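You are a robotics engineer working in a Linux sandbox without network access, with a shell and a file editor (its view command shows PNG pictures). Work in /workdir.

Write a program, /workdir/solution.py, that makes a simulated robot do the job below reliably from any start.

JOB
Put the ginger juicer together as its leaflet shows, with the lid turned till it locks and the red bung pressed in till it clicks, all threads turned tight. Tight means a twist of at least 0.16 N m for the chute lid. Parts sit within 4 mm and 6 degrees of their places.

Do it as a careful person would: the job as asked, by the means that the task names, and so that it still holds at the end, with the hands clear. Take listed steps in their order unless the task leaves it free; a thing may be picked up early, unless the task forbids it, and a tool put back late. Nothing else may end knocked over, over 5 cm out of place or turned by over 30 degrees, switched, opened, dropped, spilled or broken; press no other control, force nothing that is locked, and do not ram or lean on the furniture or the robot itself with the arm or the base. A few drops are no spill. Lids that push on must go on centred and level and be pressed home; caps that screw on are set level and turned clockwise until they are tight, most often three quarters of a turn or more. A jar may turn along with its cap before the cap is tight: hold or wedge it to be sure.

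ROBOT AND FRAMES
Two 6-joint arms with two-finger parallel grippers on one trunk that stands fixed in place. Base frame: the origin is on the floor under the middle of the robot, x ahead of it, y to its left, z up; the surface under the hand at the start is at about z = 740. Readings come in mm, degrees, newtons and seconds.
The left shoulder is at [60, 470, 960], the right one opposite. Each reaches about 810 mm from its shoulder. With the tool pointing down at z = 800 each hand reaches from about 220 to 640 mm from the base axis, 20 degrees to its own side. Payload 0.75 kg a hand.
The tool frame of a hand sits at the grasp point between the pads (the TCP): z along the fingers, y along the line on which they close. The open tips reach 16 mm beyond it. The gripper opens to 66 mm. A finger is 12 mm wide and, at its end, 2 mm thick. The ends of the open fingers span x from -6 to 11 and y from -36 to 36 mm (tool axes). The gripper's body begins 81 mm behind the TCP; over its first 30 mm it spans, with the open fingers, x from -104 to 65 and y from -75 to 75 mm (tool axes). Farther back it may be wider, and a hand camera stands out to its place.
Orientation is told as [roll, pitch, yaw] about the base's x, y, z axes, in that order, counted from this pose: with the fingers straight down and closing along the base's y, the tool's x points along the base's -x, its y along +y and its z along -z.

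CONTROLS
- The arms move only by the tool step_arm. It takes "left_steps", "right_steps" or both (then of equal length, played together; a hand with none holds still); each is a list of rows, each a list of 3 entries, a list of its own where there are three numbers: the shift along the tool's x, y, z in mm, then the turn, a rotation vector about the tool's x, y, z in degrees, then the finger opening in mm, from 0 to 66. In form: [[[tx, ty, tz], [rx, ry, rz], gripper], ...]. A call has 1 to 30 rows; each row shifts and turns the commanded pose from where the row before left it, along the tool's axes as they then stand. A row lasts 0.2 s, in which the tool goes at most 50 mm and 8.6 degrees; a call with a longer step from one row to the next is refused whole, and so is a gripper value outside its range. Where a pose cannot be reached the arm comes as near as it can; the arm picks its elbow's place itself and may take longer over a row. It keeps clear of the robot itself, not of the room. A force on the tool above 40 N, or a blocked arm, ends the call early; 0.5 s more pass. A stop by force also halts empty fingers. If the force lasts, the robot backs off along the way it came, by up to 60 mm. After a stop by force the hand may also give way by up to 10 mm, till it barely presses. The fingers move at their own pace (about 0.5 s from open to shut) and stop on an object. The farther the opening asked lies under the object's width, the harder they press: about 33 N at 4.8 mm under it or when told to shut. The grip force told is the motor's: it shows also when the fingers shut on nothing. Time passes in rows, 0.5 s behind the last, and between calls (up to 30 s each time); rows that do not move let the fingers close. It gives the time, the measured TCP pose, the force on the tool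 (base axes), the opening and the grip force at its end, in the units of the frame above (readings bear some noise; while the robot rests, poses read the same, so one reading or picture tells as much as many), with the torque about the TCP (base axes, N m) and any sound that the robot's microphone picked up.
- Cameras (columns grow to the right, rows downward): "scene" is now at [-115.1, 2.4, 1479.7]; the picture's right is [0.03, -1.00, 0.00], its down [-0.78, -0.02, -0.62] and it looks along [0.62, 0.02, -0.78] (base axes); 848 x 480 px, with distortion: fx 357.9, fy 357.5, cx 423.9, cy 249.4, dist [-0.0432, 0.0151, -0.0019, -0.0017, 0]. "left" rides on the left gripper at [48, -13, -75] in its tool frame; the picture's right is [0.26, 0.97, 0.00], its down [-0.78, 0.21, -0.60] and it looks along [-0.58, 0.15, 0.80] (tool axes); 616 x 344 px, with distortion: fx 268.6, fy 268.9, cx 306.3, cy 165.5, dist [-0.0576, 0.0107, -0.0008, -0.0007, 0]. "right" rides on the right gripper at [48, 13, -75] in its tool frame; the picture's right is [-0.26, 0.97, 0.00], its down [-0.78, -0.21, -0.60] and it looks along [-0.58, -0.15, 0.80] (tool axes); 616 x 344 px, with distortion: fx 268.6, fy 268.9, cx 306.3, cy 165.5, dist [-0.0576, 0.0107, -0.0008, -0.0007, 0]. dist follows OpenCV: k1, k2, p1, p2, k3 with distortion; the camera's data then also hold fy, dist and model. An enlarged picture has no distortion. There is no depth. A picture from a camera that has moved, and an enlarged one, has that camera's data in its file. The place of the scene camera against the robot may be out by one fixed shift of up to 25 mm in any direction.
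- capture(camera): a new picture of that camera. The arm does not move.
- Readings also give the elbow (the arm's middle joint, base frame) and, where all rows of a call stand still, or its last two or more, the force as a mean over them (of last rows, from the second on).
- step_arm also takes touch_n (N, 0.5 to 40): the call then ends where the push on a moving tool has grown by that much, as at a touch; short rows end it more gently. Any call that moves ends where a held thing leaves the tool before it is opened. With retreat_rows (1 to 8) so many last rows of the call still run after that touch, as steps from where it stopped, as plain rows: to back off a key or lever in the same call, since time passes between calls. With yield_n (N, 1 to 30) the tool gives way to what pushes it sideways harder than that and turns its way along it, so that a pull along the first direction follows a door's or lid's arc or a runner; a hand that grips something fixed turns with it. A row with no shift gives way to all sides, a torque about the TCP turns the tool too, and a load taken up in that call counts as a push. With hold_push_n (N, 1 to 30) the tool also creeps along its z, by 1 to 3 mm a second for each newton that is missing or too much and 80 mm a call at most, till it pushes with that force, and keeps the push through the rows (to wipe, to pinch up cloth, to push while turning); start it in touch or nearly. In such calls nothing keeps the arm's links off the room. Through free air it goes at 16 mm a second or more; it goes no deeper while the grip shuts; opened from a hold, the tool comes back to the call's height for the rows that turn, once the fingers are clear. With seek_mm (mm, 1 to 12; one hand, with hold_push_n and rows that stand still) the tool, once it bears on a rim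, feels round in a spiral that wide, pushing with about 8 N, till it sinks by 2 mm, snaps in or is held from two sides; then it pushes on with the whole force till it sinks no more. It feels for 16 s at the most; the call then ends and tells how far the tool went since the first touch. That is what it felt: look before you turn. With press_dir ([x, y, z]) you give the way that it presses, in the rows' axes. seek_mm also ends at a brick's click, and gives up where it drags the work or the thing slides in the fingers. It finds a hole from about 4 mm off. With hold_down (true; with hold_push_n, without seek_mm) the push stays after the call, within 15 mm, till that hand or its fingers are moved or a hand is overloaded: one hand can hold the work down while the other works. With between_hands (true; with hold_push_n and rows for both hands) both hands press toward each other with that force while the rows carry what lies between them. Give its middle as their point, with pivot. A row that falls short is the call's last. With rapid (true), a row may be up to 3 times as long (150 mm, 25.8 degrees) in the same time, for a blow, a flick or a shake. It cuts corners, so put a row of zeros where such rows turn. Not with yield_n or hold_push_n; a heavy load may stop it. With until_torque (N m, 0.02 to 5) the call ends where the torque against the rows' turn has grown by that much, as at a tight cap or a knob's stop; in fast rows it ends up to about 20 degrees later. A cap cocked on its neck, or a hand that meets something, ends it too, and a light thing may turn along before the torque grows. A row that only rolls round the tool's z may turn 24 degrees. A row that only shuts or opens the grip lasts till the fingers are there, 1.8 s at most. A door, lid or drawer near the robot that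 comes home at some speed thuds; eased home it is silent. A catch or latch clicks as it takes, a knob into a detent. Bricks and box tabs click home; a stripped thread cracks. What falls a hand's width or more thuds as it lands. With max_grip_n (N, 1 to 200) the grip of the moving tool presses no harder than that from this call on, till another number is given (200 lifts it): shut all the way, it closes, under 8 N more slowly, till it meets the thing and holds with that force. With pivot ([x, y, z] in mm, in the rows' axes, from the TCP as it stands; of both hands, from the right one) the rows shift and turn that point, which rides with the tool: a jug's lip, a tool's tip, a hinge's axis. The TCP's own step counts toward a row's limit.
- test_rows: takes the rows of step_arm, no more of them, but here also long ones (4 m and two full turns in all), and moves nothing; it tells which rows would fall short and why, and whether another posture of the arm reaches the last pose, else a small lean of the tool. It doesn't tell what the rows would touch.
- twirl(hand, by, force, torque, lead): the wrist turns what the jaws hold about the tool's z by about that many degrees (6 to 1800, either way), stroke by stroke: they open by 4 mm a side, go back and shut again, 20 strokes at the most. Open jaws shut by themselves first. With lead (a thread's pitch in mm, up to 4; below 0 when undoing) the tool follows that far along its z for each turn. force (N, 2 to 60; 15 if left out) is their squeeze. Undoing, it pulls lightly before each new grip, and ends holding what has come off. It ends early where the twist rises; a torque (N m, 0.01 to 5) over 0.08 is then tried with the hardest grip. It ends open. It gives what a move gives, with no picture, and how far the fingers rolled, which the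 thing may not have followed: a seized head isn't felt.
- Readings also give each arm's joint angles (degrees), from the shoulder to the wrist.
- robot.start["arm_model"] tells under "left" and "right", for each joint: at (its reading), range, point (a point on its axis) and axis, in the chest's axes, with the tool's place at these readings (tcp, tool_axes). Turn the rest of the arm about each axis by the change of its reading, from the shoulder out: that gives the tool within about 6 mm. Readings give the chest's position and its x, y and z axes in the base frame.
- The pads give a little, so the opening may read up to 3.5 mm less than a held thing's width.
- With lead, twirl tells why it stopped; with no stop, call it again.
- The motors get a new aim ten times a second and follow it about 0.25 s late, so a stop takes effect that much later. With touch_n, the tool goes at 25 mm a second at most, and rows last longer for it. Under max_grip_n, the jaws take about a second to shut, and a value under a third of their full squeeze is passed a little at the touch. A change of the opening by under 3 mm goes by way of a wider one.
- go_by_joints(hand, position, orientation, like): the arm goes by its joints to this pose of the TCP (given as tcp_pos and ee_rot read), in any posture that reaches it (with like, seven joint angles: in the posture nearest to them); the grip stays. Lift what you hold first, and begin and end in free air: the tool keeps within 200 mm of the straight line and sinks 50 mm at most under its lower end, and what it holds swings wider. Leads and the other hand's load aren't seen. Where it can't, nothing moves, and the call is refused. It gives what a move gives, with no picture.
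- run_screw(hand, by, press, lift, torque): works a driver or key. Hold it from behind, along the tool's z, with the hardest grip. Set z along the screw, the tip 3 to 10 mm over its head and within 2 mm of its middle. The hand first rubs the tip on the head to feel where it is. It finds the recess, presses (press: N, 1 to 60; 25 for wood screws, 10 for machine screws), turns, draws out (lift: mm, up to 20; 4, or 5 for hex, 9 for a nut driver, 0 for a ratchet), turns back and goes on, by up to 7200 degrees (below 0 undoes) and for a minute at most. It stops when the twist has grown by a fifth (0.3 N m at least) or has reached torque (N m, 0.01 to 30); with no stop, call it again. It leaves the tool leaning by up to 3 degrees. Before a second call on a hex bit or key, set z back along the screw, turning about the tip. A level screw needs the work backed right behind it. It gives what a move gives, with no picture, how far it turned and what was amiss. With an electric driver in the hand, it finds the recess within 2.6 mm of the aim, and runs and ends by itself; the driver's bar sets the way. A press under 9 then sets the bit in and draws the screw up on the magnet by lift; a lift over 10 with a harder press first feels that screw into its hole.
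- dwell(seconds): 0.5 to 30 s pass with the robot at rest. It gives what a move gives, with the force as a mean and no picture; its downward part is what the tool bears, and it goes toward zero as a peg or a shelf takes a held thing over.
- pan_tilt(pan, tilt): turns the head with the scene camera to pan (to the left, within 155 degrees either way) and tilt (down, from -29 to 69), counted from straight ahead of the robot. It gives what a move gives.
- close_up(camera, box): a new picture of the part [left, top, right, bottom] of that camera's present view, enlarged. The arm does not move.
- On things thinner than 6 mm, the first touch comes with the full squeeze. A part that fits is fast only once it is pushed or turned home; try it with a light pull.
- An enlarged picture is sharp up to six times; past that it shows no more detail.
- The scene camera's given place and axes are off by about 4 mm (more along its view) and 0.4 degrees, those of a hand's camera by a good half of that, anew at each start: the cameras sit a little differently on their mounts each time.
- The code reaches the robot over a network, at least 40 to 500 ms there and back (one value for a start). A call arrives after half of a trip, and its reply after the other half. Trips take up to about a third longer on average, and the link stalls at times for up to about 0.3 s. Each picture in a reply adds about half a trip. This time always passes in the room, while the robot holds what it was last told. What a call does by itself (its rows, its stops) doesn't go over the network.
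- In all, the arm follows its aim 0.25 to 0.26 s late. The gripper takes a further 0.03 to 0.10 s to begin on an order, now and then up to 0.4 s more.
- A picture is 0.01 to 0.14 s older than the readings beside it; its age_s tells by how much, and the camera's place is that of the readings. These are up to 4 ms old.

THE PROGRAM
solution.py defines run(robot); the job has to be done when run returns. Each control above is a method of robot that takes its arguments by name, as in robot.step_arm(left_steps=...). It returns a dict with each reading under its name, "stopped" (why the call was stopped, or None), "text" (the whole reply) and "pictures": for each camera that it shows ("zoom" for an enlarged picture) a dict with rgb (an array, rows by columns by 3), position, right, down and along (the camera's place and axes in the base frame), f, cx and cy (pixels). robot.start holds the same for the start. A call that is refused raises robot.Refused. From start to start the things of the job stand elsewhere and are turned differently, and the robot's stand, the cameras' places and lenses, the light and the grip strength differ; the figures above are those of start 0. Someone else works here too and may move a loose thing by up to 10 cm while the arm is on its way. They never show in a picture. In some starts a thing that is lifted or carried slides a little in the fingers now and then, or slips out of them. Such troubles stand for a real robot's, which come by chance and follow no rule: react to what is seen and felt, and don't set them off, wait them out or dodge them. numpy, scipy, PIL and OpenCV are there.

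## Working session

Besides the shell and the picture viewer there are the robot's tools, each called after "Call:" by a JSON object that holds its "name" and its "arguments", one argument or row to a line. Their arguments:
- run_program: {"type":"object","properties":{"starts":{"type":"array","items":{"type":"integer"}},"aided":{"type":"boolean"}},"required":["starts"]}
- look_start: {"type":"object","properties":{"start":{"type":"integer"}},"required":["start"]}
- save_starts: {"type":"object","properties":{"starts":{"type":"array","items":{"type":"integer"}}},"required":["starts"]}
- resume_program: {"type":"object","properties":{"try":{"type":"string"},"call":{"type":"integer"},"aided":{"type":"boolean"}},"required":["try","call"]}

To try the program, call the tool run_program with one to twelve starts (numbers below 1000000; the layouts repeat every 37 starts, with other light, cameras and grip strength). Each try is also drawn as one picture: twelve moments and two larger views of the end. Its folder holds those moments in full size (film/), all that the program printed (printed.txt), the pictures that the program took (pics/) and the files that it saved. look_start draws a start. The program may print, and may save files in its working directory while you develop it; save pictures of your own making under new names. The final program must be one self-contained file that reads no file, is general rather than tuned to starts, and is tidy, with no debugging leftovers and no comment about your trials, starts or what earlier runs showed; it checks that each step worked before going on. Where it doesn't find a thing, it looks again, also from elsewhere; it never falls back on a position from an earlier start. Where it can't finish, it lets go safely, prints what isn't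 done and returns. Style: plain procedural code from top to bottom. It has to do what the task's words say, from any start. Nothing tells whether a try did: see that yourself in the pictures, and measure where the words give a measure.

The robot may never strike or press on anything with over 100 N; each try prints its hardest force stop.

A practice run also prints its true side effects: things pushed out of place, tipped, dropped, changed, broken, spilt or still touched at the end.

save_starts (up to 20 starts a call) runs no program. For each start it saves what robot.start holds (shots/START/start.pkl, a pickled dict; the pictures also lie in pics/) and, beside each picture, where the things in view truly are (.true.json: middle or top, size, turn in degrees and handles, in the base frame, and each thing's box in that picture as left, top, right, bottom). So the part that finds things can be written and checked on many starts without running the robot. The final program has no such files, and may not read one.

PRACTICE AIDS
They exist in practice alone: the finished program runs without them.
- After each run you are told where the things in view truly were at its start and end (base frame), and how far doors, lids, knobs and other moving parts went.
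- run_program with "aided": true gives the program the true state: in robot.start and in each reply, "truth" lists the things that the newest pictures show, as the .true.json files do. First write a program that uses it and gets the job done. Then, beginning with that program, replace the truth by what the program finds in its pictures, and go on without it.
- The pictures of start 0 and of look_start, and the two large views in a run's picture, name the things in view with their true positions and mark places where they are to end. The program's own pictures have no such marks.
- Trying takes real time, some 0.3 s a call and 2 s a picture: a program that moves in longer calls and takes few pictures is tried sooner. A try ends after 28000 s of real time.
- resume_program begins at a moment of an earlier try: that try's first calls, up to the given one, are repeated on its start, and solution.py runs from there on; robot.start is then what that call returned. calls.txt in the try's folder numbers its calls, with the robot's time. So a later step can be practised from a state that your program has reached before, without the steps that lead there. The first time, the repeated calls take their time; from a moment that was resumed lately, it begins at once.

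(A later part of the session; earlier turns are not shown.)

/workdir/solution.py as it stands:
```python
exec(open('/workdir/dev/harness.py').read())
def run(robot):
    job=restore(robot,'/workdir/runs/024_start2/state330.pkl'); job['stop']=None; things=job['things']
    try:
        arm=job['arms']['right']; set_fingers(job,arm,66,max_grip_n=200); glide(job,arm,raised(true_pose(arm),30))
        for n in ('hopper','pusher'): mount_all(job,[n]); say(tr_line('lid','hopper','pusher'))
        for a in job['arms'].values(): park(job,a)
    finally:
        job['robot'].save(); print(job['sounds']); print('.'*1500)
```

```bash
cd /workdir && ls && wc -l src/*.py dev/* && cat solution.py
```

```text
dev
pics
runs
shots
solution.py
src
start0
    230 src/10_geometry.py
    110 src/20_shapes.py
    167 src/30_fitting.py
     60 src/40_arm.py
    185 src/50_motion.py
    125 src/55_routes.py
    102 src/60_looking.py
    128 src/70_planning.py
     81 src/80_handling.py
     93 src/85_fastening.py
      0 dev/__pycache__
     46 dev/calib1.pkl
     21 dev/calib1.py
     30 dev/calib2.py
     22 dev/calib3.py
     24 dev/devlib.py
     31 dev/err_model.py
     33 dev/finger_fit.py
     10 dev/hand_data.py
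    240 dev/hand_fit.pkl
     20 dev/hand_fit.py
     58 dev/harness.py
      3 dev/load.py
      8 dev/looks.py
      0 dev/par.json
     19 dev/plan_all.py
      6 dev/plan_lid.py
      9 dev/plan_pinch.py
      4 dev/pr.sh
     60 dev/pshapes.py
     10 dev/servo1.py
     14 dev/servo2.py
     13 dev/servo3.py
     66 dev/shape_fit.py
     13 dev/show_raw.py
     13 dev/show_vs.py
     10 dev/showlog.py
     34 dev/tools.py
     15 dev/truthjob.py
   2113 totalwc: dev/__pycache__: Is a directory
```

```bash
cd /workdir && cat src/10_geometry.py src/20_shapes.py
```

```text
import cv2
import numpy as np
from scipy.ndimage import maximum_filter
from scipy.spatial import ConvexHull, cKDTree
from scipy.spatial.transform import Rotation

UP = np.array([0.0, 0.0, 1.0])


# ---------------------------------------------------------------- poses

def unit(v):
    v = np.asarray(v, float)
    return v / np.maximum(np.linalg.norm(v, axis=-1, keepdims=True), 1e-12)


def turn(vector_deg):
    return cv2.Rodrigues(np.radians(np.asarray(vector_deg, float)))[0]


def turn_of(R):
    return Rotation.from_matrix(R).as_rotvec(degrees=True)


def frame(p=(0, 0, 0), R=None):
    T = np.eye(4)
    T[:3, 3] = p
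    if R is not None:
        T[:3, :3] = R
    return T


def inverse(T):
    return frame(-T[:3, :3].T @ T[:3, 3], T[:3, :3].T)


def apply(T, points):
    return np.asarray(points, float) @ T[:3, :3].T + T[:3, 3]


def twist(six, pivot):
    """The motion that shifts by six[:3] (mm) and turns by six[3:] (degrees) about the pivot."""
    R = turn(six[3:])
    return frame(pivot + six[:3] - R @ pivot, R)


def between(A, B, share):
    return frame(A[:3, 3] + share * (B[:3, 3] - A[:3, 3]), turn(share * turn_of(B[:3, :3] @ A[:3, :3].T)) @ A[:3, :3])


def angle_between(a, b):
    return float(np.degrees(np.arccos(np.clip(unit(a) @ unit(b), -1, 1))))


def swing(a, b):
    """The shortest rotation that takes direction a to direction b."""
    axis = np.cross(a, b)
    if np.linalg.norm(axis) < 1e-9:
        axis = np.cross(a, [0.8, 0.6, 0.0])
    return turn(unit(axis) * angle_between(a, b))


def heading(degrees):
    return np.array([np.cos(np.radians(degrees)), np.sin(np.radians(degrees)), 0.0])


def bearing(v):
    return float(np.degrees(np.arctan2(v[1], v[0])))


def wrap(degrees):
    return (degrees + 180.0) % 360.0 - 180.0


# ---------------------------------------------------------------- solids

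def lathe(profile, colour, at=(0, 0), drawn=True):
    """A solid of revolution. The profile (radius, height) runs up the outside and down the inside."""
    a = np.array(profile, float)
    b = np.roll(a, -1, axis=0)
    normal = unit(np.c_[b[:, 1] - a[:, 1], a[:, 0] - b[:, 0]])
    before = np.roll(normal, 1, axis=0)
    centre = np.array([at[0], at[1], 0.0])
    edges = [np.zeros((0, 10))]
    for (r, z), n0, n1 in zip(a, before, normal):
        if drawn and r > 0 and n0 @ n1 < 0.9:
            phi = np.linspace(0, 2 * np.pi, int(24 + 1.2 * r), endpoint=False)
            out = np.c_[np.cos(phi), np.sin(phi), 0 * phi]
            n = unit(n0 + n1)
            edges.append(np.c_[centre + r * out + z * UP, np.cross(UP, out), n[0] * out + n[1] * UP, np.ones_like(phi)])
    used = a[:, 0] + b[:, 0] > 0
    return dict(a=a[used], b=b[used], normal=normal[used], centre=centre, colour=colour, drawn=drawn,
                edges=np.vstack(edges), profile=a)


def block(corners, colour, drawn=True, pitch=4.0):
    """The convex solid around some points."""
    corners = np.array(corners, float)
    hull = ConvexHull(corners)
    edges = [np.zeros((0, 10))]
    for i, (face, others) in enumerate(zip(hull.simplices, hull.neighbors)):
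        for k, j in enumerate(others):
            n0, n1 = hull.equations[i, :3], hull.equations[j, :3]
            if drawn and j > i and n0 @ n1 < 0.85:
                p, q = corners[np.delete(face, k)]
                count = int(np.clip(np.linalg.norm(q - p) / pitch, 1, 40))
                s = (np.arange(count)[:, None] + 0.5) / count
                edges.append(np.c_[p + s * (q - p), np.tile(np.r_[unit(q - p), unit(n0 + n1), 1.0], (count, 1))])
    planes = np.unique(hull.equations.round(6), axis=0)
    return dict(planes=planes, corners=corners[hull.vertices], colour=colour, drawn=drawn, edges=np.vstack(edges))


def box(x, y, z, colour, **options):
    return block([(a, b, c) for a in x for b in y for c in z], colour, **options)


def slab(half_x, half_y, radius, z, colour, **options):
    """A plate with rounded corners."""
    outline = [(sx * (half_x - radius + radius * np.cos(a)), sy * (half_y - radius + radius * np.sin(a)))
               for sx in (-1, 1) for sy in (-1, 1) for a in np.radians(np.arange(0, 91, 22.5))]
    return block([(x, y, h) for x, y in outline for h in z], colour, **options)


def skin_of(solid, pitch=5.0):
    """Points all over a solid's surface, with their normals."""
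    out = []
    if 'planes' in solid:
        hull = ConvexHull(solid['corners'])
        for face, plane in zip(hull.simplices, hull.equations):
            p, q, r = solid['corners'][face]
            n = int(np.clip(max(np.linalg.norm(q - p), np.linalg.norm(r - p), np.linalg.norm(r - q)) / pitch, 1, 30))
            out += [np.r_[p + (q - p) * i / n + (r - p) * j / n, plane[:3]] for i in range(n + 1) for j in range(n + 1 - i)]
        out = np.array(out)
        return out[np.unique(np.round(out[:, :3] / (0.7 * pitch)), axis=0, return_index=True)[1]]
    for a, b, n in zip(solid['a'], solid['b'], solid['normal']):
        count = int(np.ceil(np.linalg.norm(b - a) / pitch))
        for r, z in a + (b - a) * (np.arange(count)[:, None] + 0.5) / count:
            phi = np.linspace(0, 2 * np.pi, int(4 + 2 * np.pi * r / pitch), endpoint=False)
            radial = np.c_[np.cos(phi), np.sin(phi), 0 * phi]
            out.append(np.c_[solid['centre'] + r * radial + z * UP, n[0] * radial + n[1] * UP])
    return np.vstack(out)


def shape(*solids, pitch=5.0, cord=None):
    """A rigid thing made of solids and perhaps a round cord (path, radius), with creases, surface points and bounding ball."""
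    skins = [skin_of(s, pitch) for s in solids]
    skin = np.vstack(skins)
    middle = (skin[:, :3].min(0) + skin[:, :3].max(0)) / 2
    return dict(solids=solids, edges=np.vstack([s['edges'] for s in solids]), skin=skin, middle=middle, cord=cord,
                colours=np.concatenate([[s['colour']] * len(k) for s, k in zip(solids, skins)]),
                reach=np.linalg.norm(skin[:, :3] - middle, axis=1).max() + 3)


def hides(form, points, eye):
    """Which points (in the shape's frame) the shape hides from the eye."""
    hidden = np.zeros(len(points), bool)
    ray = eye - points
    s = np.clip(((form['middle'] - points) * ray).sum(1) / (ray * ray).sum(1), 0, 1)
    near = np.flatnonzero(np.linalg.norm(points + s[:, None] * ray - form['middle'], axis=1) < form['reach'])
    for solid in form['solids']:
        if solid['colour'] == 'clear' or not len(near):
            continue
        o, d = points[near], ray[near]
        if 'planes' in solid:
            height = o @ solid['planes'][:, :3].T + solid['planes'][:, 3]
            rate = d @ solid['planes'][:, :3].T + 1e-9
            t = -height / rate
            hit = np.maximum(np.where(rate < 0, t, 0).max(1), 0) < np.minimum(np.where(rate > 0, t, 1).min(1), 1)
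        else:
            o = o - solid['centre']
            z0 = solid['a'][:, 1]
            rise = solid['b'][:, 1] - z0
            rise = np.where(np.abs(rise) < 0.01, 0.01, rise)
            slope = (solid['b'][:, 0] - solid['a'][:, 0]) / rise
            r, dr = solid['a'][:, 0] + slope * (o[:, 2:] - z0), slope * d[:, 2:]
            A = (d[:, :2] ** 2).sum(1)[:, None] - dr * dr + 1e-9
            B = (o[:, :2] * d[:, :2]).sum(1)[:, None] - r * dr
            disc = B * B - A * ((o[:, :2] ** 2).sum(1)[:, None] - r * r)
            root = np.sqrt(np.maximum(disc, 0))
            hit = np.zeros(len(near), bool)
            for t in ((-B - root) / A, (-B + root) / A):
                along = (o[:, 2:] + t * d[:, 2:] - z0) / rise
                hit |= ((disc > 0) & (t > 0) & (t < 1) & (along >= 0) & (along <= 1)).any(1)
        hidden[near[hit]] = True
        near = near[~hit]
    return hidden


def outline_of(form, eye):
    """Creases and contour lines seen from the eye: rows of point, tangent, outward normal, weight."""
    rows = [form['edges']]
    if form['cord']:
        path, radius = form['cord']
        along = unit(np.gradient(path, axis=0))
        out = unit(np.cross(along, path - eye))
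        rows += [np.c_[path + s * radius * out, along, s * out, np.ones(len(path))] for s in (-1, 1)]
    for solid in form['solids']:
        if 'planes' in solid or not solid['drawn']:
            continue
        e = eye - solid['centre']
        away, towards = max(np.hypot(e[0], e[1]), 1e-6), np.arctan2(e[1], e[0])
        for a, b, n in zip(solid['a'], solid['b'], solid['normal']):
            count = int(np.linalg.norm(b - a) / 3.0)
            c = (a[0] - n[1] / n[0] * (e[2] - a[1])) / away if n[0] > 0.1 else 9
            if count and abs(c) < 0.98:
                rz = a + (b - a) * (np.arange(count)[:, None] + 0.5) / count
                for phi in (towards + np.arccos(c), towards - np.arccos(c)):
                    out = np.array([np.cos(phi), np.sin(phi), 0.0])
                    same = np.r_[n[0] * UP - n[1] * out, n[0] * out + n[1] * UP, 1.0]
                    rows.append(np.c_[solid['centre'] + rz[:, :1] * out + rz[:, 1:] * UP, np.tile(same, (count, 1))])
    return np.vstack(rows)


def gap_to(form, points):
    """Distance of points (in the shape's frame) from the shape; negative inside."""
    gap = np.full(len(points), 1e3)
    for solid in form['solids']:
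        if 'planes' in solid:
            own = (points @ solid['planes'][:, :3].T + solid['planes'][:, 3]).max(1)
        else:
            q = points - solid['centre']
            r, z = np.hypot(q[:, 0], q[:, 1])[:, None], q[:, 2:]
            (r0, z0), (dr, dz) = solid['a'].T, (solid['b'] - solid['a']).T
            s = np.clip(((r - r0) * dr + (z - z0) * dz) / (dr * dr + dz * dz), 0, 1)
            own = np.hypot(r - r0 - s * dr, z - z0 - s * dz).min(1)
            crossed = ((z0 > z) != (z0 + dz > z)) & (r < r0 + dr * (z - z0) / np.where(dz == 0, 1, dz))
            own = np.where(crossed.sum(1) % 2, -own, own)
        gap = np.minimum(gap, own)
    return gap



# ---------------------------------------------------------------- the juicer, the board and the hands (mm)

TABLE_Z, BOARD_Z = 740.0, 752.0
DECK_X, DECK_Z = 192.0, 843.0
BOARD_HALF = np.array([379.7, 167.3])
RING_X = 99.1


def cup_shape(colour):
    return shape(lathe([(0, 0), (27.1, 0), (28.4, 1.3), (28.4, 72), (25.4, 72), (25.4, 3), (0, 3)], colour))


def base_shape():
    solids = [slab(135.8, 59.8, 33.2, (0, 9.4), 'dark'),
              lathe([(0, 9.4), (58.2, 9.4), (58.2, 81.9), (51.9, 99.5), (0, 99.5)], 'white'),
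              lathe([(45.6, 99.8), (51.2, 99.8), (51.2, 109), (47.6, 109), (45.6, 106)], 'steel'),
              lathe([(0, 100), (5.4, 100), (5.4, 121), (2.7, 125), (0, 125)], 'steel'),
              box((-13.2, 13.2), (53.3, 64.9), (60, 94.3), 'dark')]
    for s in (-1, 1):
        solids.append(lathe([(29.6, 9.4), (34.1, 9.4), (34.1, 17), (30.9, 17), (29.6, 14.7)], 'dark', at=(s * RING_X, 0)))
        solids.append(block([(s * x, y, z) for y in (53.3, 64.9)
                             for x, z in ((6, 94.3), (13.9, 94.3), (13.9, 127.8), (9.7, 127.8), (6, 121))], 'dark'))
    return shape(*solids)


def auger_shape():
    s = np.linspace(0, 1, 80)
    radius = 22.2 - 4.0 * s
    thread = np.c_[radius * np.cos(4 * np.pi * s), radius * np.sin(4 * np.pi * s), 7.0 + 29.4 * s]
    return shape(lathe([(0, 0), (22.3, 0), (16, 40), (0, 40)], 'brown'),
                 lathe([(0, 40), (8, 40), (8, 53.9), (6.7, 55.2), (0, 55.2)], 'steel'), cord=(thread, 3.9))


SHAPES = {
    'board': shape(slab(*BOARD_HALF, 8.4, (0, 12), 'wood'), pitch=40),
    'base': base_shape(),
    'holder': shape(lathe([(7, 0), (15.9, 0), (15.9, 13.9), (7, 13.9)], 'wood'), pitch=3.5),
    'juice cup': cup_shape('green'),
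    'pulp cup': cup_shape('dark'),
    'sieve': shape(lathe([(0, 0), (21.5, 0), (23.5, 2), (23.5, 14), (29.1, 14), (29.1, 24.1), (24.9, 24.1), (20.8, 14.2),
                          (18.9, 4.1), (0, 4.1)], 'grey'), pitch=4),
    'bowl': shape(lathe([(8.8, 0), (42.7, 0), (44.6, 1.9), (44.6, 61.4), (40.9, 61.4), (40.9, 5.2), (8.8, 5.2)], 'clear'),
                  box((-91.3, -43), (-11.7, 11.7), (13, 25.3), 'green'),
                  lathe([(6.1, 25.3), (10.4, 25.3), (10.4, 33.8), (6.1, 33.8)], 'green', at=(-77.3, 0)),
                  box((43, 89.2), (-14.6, 14.6), (14, 31.8), 'dark'),
                  box((-4.6, 4.6), (43, 63.6), (12.6, 35.8), 'dark')),
    'bung': shape(lathe([(0, 0), (4, 0), (5.5, 1.5), (5.5, 8), (10.4, 8), (10.4, 20.3), (9.2, 22.2), (0, 22.2)], 'red'), pitch=3),
    'cage': shape(lathe([(35, 40), (39.7, 40), (39.7, 49.9), (36.1, 49.9), (35, 48.3)], 'orange'),
                  lathe([(35, 0), (37, 0), (39.7, 2.8), (39.7, 6.8), (35, 6.8)], 'orange'), pitch=4),
    'strainer': shape(lathe([(30.4, 44.7), (33.7, 44.7), (33.7, 55.6), (31.3, 55.6), (30.4, 54)], 'dark'),
                      lathe([(30.4, 8.6), (33.7, 8.6), (33.7, 44.7), (30.4, 44.7)], 'mesh', drawn=False),
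                      lathe([(29, 0), (31.3, 0), (32.2, 3), (32.2, 8.6), (27, 8.6)], 'dark')),
    'auger': auger_shape(),
    'lid': shape(lathe([(45.5, 0), (49.1, 0), (49.1, 12.7), (48, 14.6), (24.3, 14.6), (24.3, 53.3), (21, 53.3), (19.8, 51.7),
                        (19.8, 10.6), (45.5, 10.6)], 'dark')),
    'hopper': shape(lathe([(15.7, 0), (17.4, 0), (18.8, 1.4), (18.8, 14), (23, 14), (29.5, 19.9), (29.5, 32), (25.85, 32),
                           (25.85, 20.2), (15.7, 18.4)], 'white'), pitch=4),
    'pusher': shape(lathe([(0, 0), (12.5, 0), (14.2, 1.7), (14.2, 43.9), (20.9, 43.9), (20.9, 48.9), (11, 48.9), (12.5, 73),
                           (11.7, 76), (10.1, 78), (0, 78)], 'green'), pitch=4),
}


def part(seat, entry, into, grips, fall=0.0):
    """Where a part sits on the base, how far above that it starts to engage, what takes it, how it can be held
    (radius and height of the pads' middle, thickness there), and how far it may slide home by itself."""
    return dict(seat=np.array(seat, float), entry=entry, into=into, grips=grips, fall=fall)


PARTS = {
    'juice cup': part((-RING_X, 0, 9.4), 8, 'base', [(0, 58, 56.8), (26.9, 67, 3.0)]),
    'pulp cup': part((RING_X, 0, 9.4), 8, 'base', [(0, 58, 56.8), (26.9, 67, 3.0)]),
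    'sieve': part((-RING_X, 0, 67.4), 14, 'juice cup', [(0, 20.5, 58.2)]),
    'bowl': part((0, 0, 100), 25, 'base', [(42.7, 54.5, 3.7)]),
    'bung': part((-77.3, 0, 125.8), 8, 'bowl', [(0, 17, 20.8)], fall=4),
    'cage': part((0, 0, 105.2), 56, 'bowl', [(37.4, 45, 4.7)], fall=19),
    'strainer': part((0, 0, 105.2), 56, 'cage', [(32, 50.5, 3.3)], fall=12),
    'auger': part((0, 0, 105.2), 56, 'strainer', [(0, 49, 16.0)], fall=4),
    'lid': part((0, 0, 156), 6, 'bowl', [(0, 40, 48.6)]),
    'hopper': part((0, 0, 192.3), 14, 'lid', [(0, 27, 59.0)]),
    'pusher': part((0, 0, 167.7), 56, 'hopper', [(0, 65, 24.0)], fall=2),
}

WIDEST = 66.0
PAD = np.array([3.9, 0.0, 12.0])


def finger_solids(side, spare):
    """The end and the root of a finger whose tip touches y = 0, thickened by some spare."""
    def level(z, x0, x1, y0, y1):
        return [(x, side * y, z) for x in (x0 - spare, x1 + spare) for y in (y0 - spare, y1 + spare)]
    waist = level(-25, -15.2, 17.2, 3.7, 19.1)
    end = block(level(16 + spare, -1, 8.8, -0.1, 1.8) + waist, 'dark', drawn=not spare, pitch=1.5)
    edges = end['edges']
    end['edges'] = edges[(edges[:, 2] > -24) & ((edges[:, 6] < 0.3) | (side * edges[:, 7] > -0.3))]
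    root = block(waist + level(-46, -26, 27, 5.6, 26.5) + level(-54, -27, 28.5, 6.5, 27) + level(-72, -19, 19, 7, 27),
                 'dark', drawn=False)
    return end, root


FINGER_ENDS = {side: shape(finger_solids(side, 0)[0], pitch=4.5) for side in (-1, 1)}
FINGER_ROOTS = {side: shape(finger_solids(side, 0)[1], pitch=14) for side in (-1, 1)}
FINGER_SCREENS = {side: shape(*finger_solids(side, 1.2), pitch=14) for side in (-1, 1)}
PALM = shape(box((-20, 20), (-76, 76), (-100, -69), 'dark', drawn=False),
             box((19, 65), (-24, 24), (-111, -65), 'dark', drawn=False),
             block([(x, y, z) for y in (-25, 25) for x, z in ((-19, -81), (-104, -88), (-112, -100), (-100, -145), (-19, -135))],
                   'dark', drawn=False),
             box((-40, 30), (-32, 32), (-215, -100), 'dark', drawn=False), pitch=16)
LIMB = shape(lathe([(0, -20), (36, -20), (36, 320), (0, 320)], 'dark', drawn=False), pitch=25)
```

```bash
cd /workdir && cat src/30_fitting.py src/40_arm.py
```

```text
# ---------------------------------------------------------------- fitting models to pictures

def view_of(picture):
    R = np.column_stack([picture['right'], picture['down'], picture['along']]).astype(float)
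    u, _, vt = np.linalg.svd(R)
    return dict(T=frame(picture['position'], u @ vt), image=np.asarray(picture['rgb'], np.float32)[..., :3],
                f=np.array([picture['f'], picture.get('fy', picture['f'])]), c=np.array([picture['cx'], picture['cy']]),
                dist=np.array(picture.get('dist', np.zeros(5)), float), screens=[])


def project(view, points):
    """Pixels and depths of points in the room."""
    p = (np.atleast_2d(points) - view['T'][:3, 3]) @ view['T'][:3, :3]
    x, y = np.clip(p[:, :2] / np.maximum(p[:, 2:], 1.0), -2, 2).T
    k1, k2, p1, p2, k3 = view['dist']
    r2 = x * x + y * y
    grow = 1 + r2 * (k1 + r2 * (k2 + r2 * k3))
    bent = np.c_[x * grow + 2 * p1 * x * y + p2 * (r2 + 2 * x * x), y * grow + p1 * (r2 + 2 * y * y) + 2 * p2 * x * y]
    return bent * view['f'] + view['c'] - PIXEL_CENTRE, p[:, 2]


PIXEL_CENTRE = 0.5


def in_picture(view, pixels, depth, margin=3):
    h, w = view['image'].shape[:2]
    return (depth > 25) & (pixels > margin).all(1) & (pixels[:, 0] < w - 1 - margin) & (pixels[:, 1] < h - 1 - margin)


def unhidden(view, points, bodies):
    free = np.ones(len(points), bool)
    for body in bodies:
        back = inverse(body['T'])
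        free[free] = ~hides(body['shape'], apply(back, points[free]), apply(back, view['T'][:3, 3]))
    return free


def edges_in(view, body, others=()):
    """The visible edge points of a body: places in the room, pixels, and normals in the picture."""
    T = body['T']
    rows = outline_of(body['shape'], apply(inverse(T), view['T'][:3, 3]))
    points = apply(T, rows[:, :3])
    pixels, depth = project(view, points)
    keep = in_picture(view, pixels, depth)
    lifted = apply(T, rows[keep, :3] + 0.25 * rows[keep, 6:9])
    keep[keep] = unhidden(view, lifted, [body] + [b for b in others if b is not body] + view['screens'])
    points, pixels = points[keep], pixels[keep]
    along = unit(project(view, points + 0.1 * rows[keep, 3:6] @ T[:3, :3].T)[0] - pixels)
    return points, pixels, np.c_[-along[:, 1], along[:, 0]]


def edge_profiles(view, pixels, normals, span):
    """How strongly the picture changes across each edge point, from -span to span pixels along its normal."""
    steps = np.arange(-span - 1, span + 2, dtype=np.float32)
    line = pixels[:, None] + steps[None, :, None] * normals[:, None]
    side = np.c_[normals[:, 1], -normals[:, 0]][:, None]
    colour = sum(cv2.remap(view['image'], (line + k * side).astype(np.float32), None, cv2.INTER_LINEAR,
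                           borderMode=cv2.BORDER_REPLICATE) for k in (-2, -1, 0, 1, 2)) / 5
    level = (colour[:, 2:] + colour[:, :-2]).mean(2) / 2
    return np.linalg.norm(colour[:, 2:] - colour[:, :-2], axis=2) / np.sqrt(0.4 + level / 200)


def edge_peaks(profiles, span, count=6):
    """The best few edges on each profile: offsets in pixels and strengths from 0 to 1."""
    left, mid, right = profiles[:, :-2], profiles[:, 1:-1], profiles[:, 2:]
    power = np.maximum(mid - 4.0, 0)
    strength = np.where((mid > left) & (mid >= right), power / (power + 14.0), 0)
    offset = np.arange(-span + 1, span) + 0.5 * (left - right) / np.minimum(left - 2 * mid + right, -1e-6)
    best = np.argsort(-strength, axis=1)[:, :count]
    strength = np.take_along_axis(strength, best, 1)
    return np.where(strength > 0, np.take_along_axis(offset, best, 1), 1e3), strength


def freedom(members, pivot, mm, degrees, axes=None):
    """Bodies and views that may be off together, by about so many mm along and degrees about three axes."""
    axes = np.eye(3) if axes is None else axes
    root = np.zeros((6, 6))
    root[:3, :3], root[3:, 3:] = axes * np.broadcast_to(mm, 3), axes * np.broadcast_to(degrees, 3)
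    return dict(members=list(members), pivot=np.array(pivot, float), root=root)


def gather(views, bodies, others, freedoms, spread, widest):
    """Edge evidence for all bodies in all views, and how each edge point moves with the unknowns."""
    found = []
    for v, view in enumerate(views):
        for b, body in enumerate(bodies):
            signs = [any(m is body for m in f['members']) - any(m is view for m in f['members']) for f in freedoms]
            if freedoms and not any(signs):
                continue
            points, pixels, normals = edges_in(view, body, list(bodies) + list(others))
            if len(points) < 4:
                continue
            pull = np.column_stack([((project(view, points + 0.1 * e)[0] - pixels) * normals).sum(1) * 10 for e in np.eye(3)])
            J = np.hstack([np.zeros((len(points), 0))] + [
                s * np.c_[pull, np.radians(np.cross(points - f['pivot'], pull))] @ f['root'] for s, f in zip(signs, freedoms)])
            span = int(np.clip(2.5 * np.linalg.norm(J @ spread, axis=1).max() + 4, 5, widest))
            offset, strength = edge_peaks(edge_profiles(view, pixels, normals, span), span)
            found.append((J, offset, strength, np.tile([v, b], (len(points), 1))))
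    return [np.concatenate(column) for column in zip(*found)] if found else None


def climb(J, offset, strength, start, steps, widths, trust):
    """Slide many guesses onto the edges at once; gives them, their scores and the information of the first."""
    J32, offset, strength = J.astype(np.float32), offset.astype(np.float32), strength.astype(np.float32)
    for width in widths:
        width = np.float32(width) * np.ones((len(J), 1), np.float32) if np.isscalar(width) else width[:, None].astype(np.float32)
        miss = offset - (steps.astype(np.float32) @ J32.T)[:, :, None]
        weight = strength * np.exp(np.maximum(-0.5 * (miss / width) ** 2, -30))
        total = weight.sum(2)
        share = trust / (total + 0.15) / width[:, 0] ** 2
        information = (J32.T * (share * total)[:, None]) @ J32 + np.eye(J.shape[1])
        force = (share * (weight * miss).sum(2)) @ J - (start + steps)
        steps = steps + np.linalg.solve(information, force[:, :, None])[:, :, 0]
    score = trust * np.log(total / 0.15 + 1).sum(1) - 0.5 * ((start + steps) ** 2).sum(1)
    return steps, score, information


def fit(views, bodies, freedoms, others=(), guesses=24, rounds=3):
    """Move the members of the freedoms till the bodies' edges lie on the pictures' edges.

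    Gives, for each body, the share of its visible edge points that found an edge and their number;
    each freedom is left with its shift and with the uncertainty that remains.
    """
    size = 6 * len(freedoms)
    members = {id(m): (m, m['T'].copy()) for f in freedoms for m in f['members']}
    state, spread = np.zeros(size), np.eye(size)
    random = np.random.default_rng(0)
    for k in range(rounds):
        evidence = gather(views, bodies, others, freedoms, spread, 45)
        if evidence is None:
            break
        J, offset, strength, _ = evidence
        thin = slice(None, None, 1 + len(J) // 450 if k < rounds - 1 else 1)
        J, offset, strength = J[thin], offset[thin], strength[thin]
        sway = np.linalg.norm(J @ spread, axis=1)
        count = guesses if k == 0 else guesses // 3 if k < rounds - 1 else 1
        steps = random.normal(size=(max(count, 1), size)) @ spread.T
        steps[0] = 0
        widths = [np.maximum(sway * s, 1.0) for s in (0.5, 0.5, 0.35, 0.25, 0.18, 0.12, 0.08)] + [1.0, 1.0, 0.8, 0.8]
        steps, score, information = climb(J, offset, strength, state, steps, widths, min(0.6, 120 / len(J)))
        state = state + steps[score.argmax()]
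        remaining = np.linalg.inv(information[score.argmax()])
        spread = np.linalg.cholesky(9 * remaining / (k + 1) + np.eye(size) * 0.04 / (k + 1) ** 3)
        for m, T in members.values():
            m['T'] = T
        for i, f in reversed(list(enumerate(freedoms))):
            own = slice(6 * i, 6 * i + 6)
            f['shift'], f['doubt'] = f['root'] @ state[own], f['root'] @ remaining[own, own] @ f['root'].T
            for m in f['members']:
                m['T'] = twist(f['shift'], f['pivot']) @ m['T']
    for f in freedoms:
        f.setdefault('shift', np.zeros(6))
        f.setdefault('doubt', f['root'] @ f['root'].T)
    return support(views, bodies, others)


def support(views, bodies, others=()):
    """For each body: the share of its visible edge points that lie on an edge of the picture, and their number."""
    evidence = gather(views, bodies, others, [], np.zeros((0, 0)), 5)
    if evidence is None:
        return [(0.0, 0)] * len(bodies)
    _, offset, strength, owner = evidence
    met = ((np.abs(offset) < 1.1) & (strength > 0.15)).any(1)
    return [(float(met[owner[:, 1] == b].sum() / max((owner[:, 1] == b).sum(), 1)), int((owner[:, 1] == b).sum()))
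            for b in range(len(bodies))]


# ---------------------------------------------------------------- the arms

HANDS = ('left', 'right')
TOOL_DOWN = np.diag([-1.0, 1.0, -1.0])
SHOULDER = {'left': np.array([60.0, 470.0, 960.0]), 'right': np.array([60.0, -470.0, 960.0])}
UPPER_ARM, FOREARM, HAND_LENGTH, CRANK = 305.9, 300.0, 199.8, 11.31
JOINT_LOW = np.array([-150.0, -95.0, 24.0, -165.0, 14.0, -169.0])
JOINT_HIGH = np.array([150.0, 67.0, 165.0, 165.0, 122.0, 169.0])


def about_y(degrees):
    c, s = np.cos(np.radians(degrees)), np.sin(np.radians(degrees))
    return np.array([[c, 0, s], [0, 1, 0], [-s, 0, c]])


def about_z(degrees):
    c, s = np.cos(np.radians(degrees)), np.sin(np.radians(degrees))
    return np.array([[c, -s, 0], [s, c, 0], [0, 0, 1]])


def links(hand, q):
    """Frames of the upper arm, the forearm, the wrist and the tool; z runs along each."""
    upper = frame(SHOULDER[hand], about_z(q[0]) @ about_y(q[1] + CRANK))
    fore = frame(upper[:3, 3] + UPPER_ARM * upper[:3, 2], about_z(q[0]) @ about_y(q[1] + q[2]) @ about_z(q[3]))
    wrist = frame(fore[:3, 3] + FOREARM * fore[:3, 2], fore[:3, :3] @ about_y(q[4]))
    return upper, fore, wrist, frame(wrist[:3, 3] + HAND_LENGTH * wrist[:3, 2], wrist[:3, :3] @ about_z(q[5]))


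def tool_at(hand, q):
    return links(hand, q)[3]


def joints_for(hand, T, slack=0.0):
    """Joint angles that put the tool at T, well inside their ranges and away from a straight wrist; or None."""
    x, y, z = T[:3, 3] - HAND_LENGTH * T[:3, 2] - SHOULDER[hand]
    bend = (x * x + y * y + z * z - UPPER_ARM ** 2 - FOREARM ** 2) / (2 * UPPER_ARM * FOREARM)
    if abs(bend) >= 1:
        return None
    bend = np.arccos(bend)
    lean = np.arctan2(np.hypot(x, y), z) - np.arctan2(FOREARM * np.sin(bend), UPPER_ARM + FOREARM * np.cos(bend))
    azimuth = np.degrees(np.arctan2(y, x))
    W = (about_z(azimuth) @ about_y(np.degrees(lean + bend))).T @ T[:3, :3]
    q = np.r_[azimuth, np.degrees(lean) - CRANK, np.degrees(bend) + CRANK,
              np.degrees([np.arctan2(W[1, 2], W[0, 2]), np.arccos(np.clip(W[2, 2], -1, 1)), np.arctan2(W[2, 1], -W[2, 0])])]
    return q if (q > JOINT_LOW - slack).all() and (q < JOINT_HIGH + slack).all() else None


def jacobian(hand, q):
    """How the tool shifts (mm) and turns (degrees) for a degree of each joint."""
    upper, fore, wrist, tool = links(hand, q)
    axes = np.array([UP, upper[:3, 1], upper[:3, 1], fore[:3, 2], wrist[:3, 1], tool[:3, 2]])
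    centres = np.array([upper[:3, 3], upper[:3, 3], fore[:3, 3], wrist[:3, 3], wrist[:3, 3], tool[:3, 3]])
    return np.vstack([np.radians(np.cross(axes, tool[:3, 3] - centres)).T, axes.T])


def read_pose(reply, hand):
    R = Rotation.from_euler('xyz', reply[hand + '_ee_rot'], degrees=True).as_matrix()
    return frame(reply[hand + '_tcp_pos'], R @ TOOL_DOWN)
```

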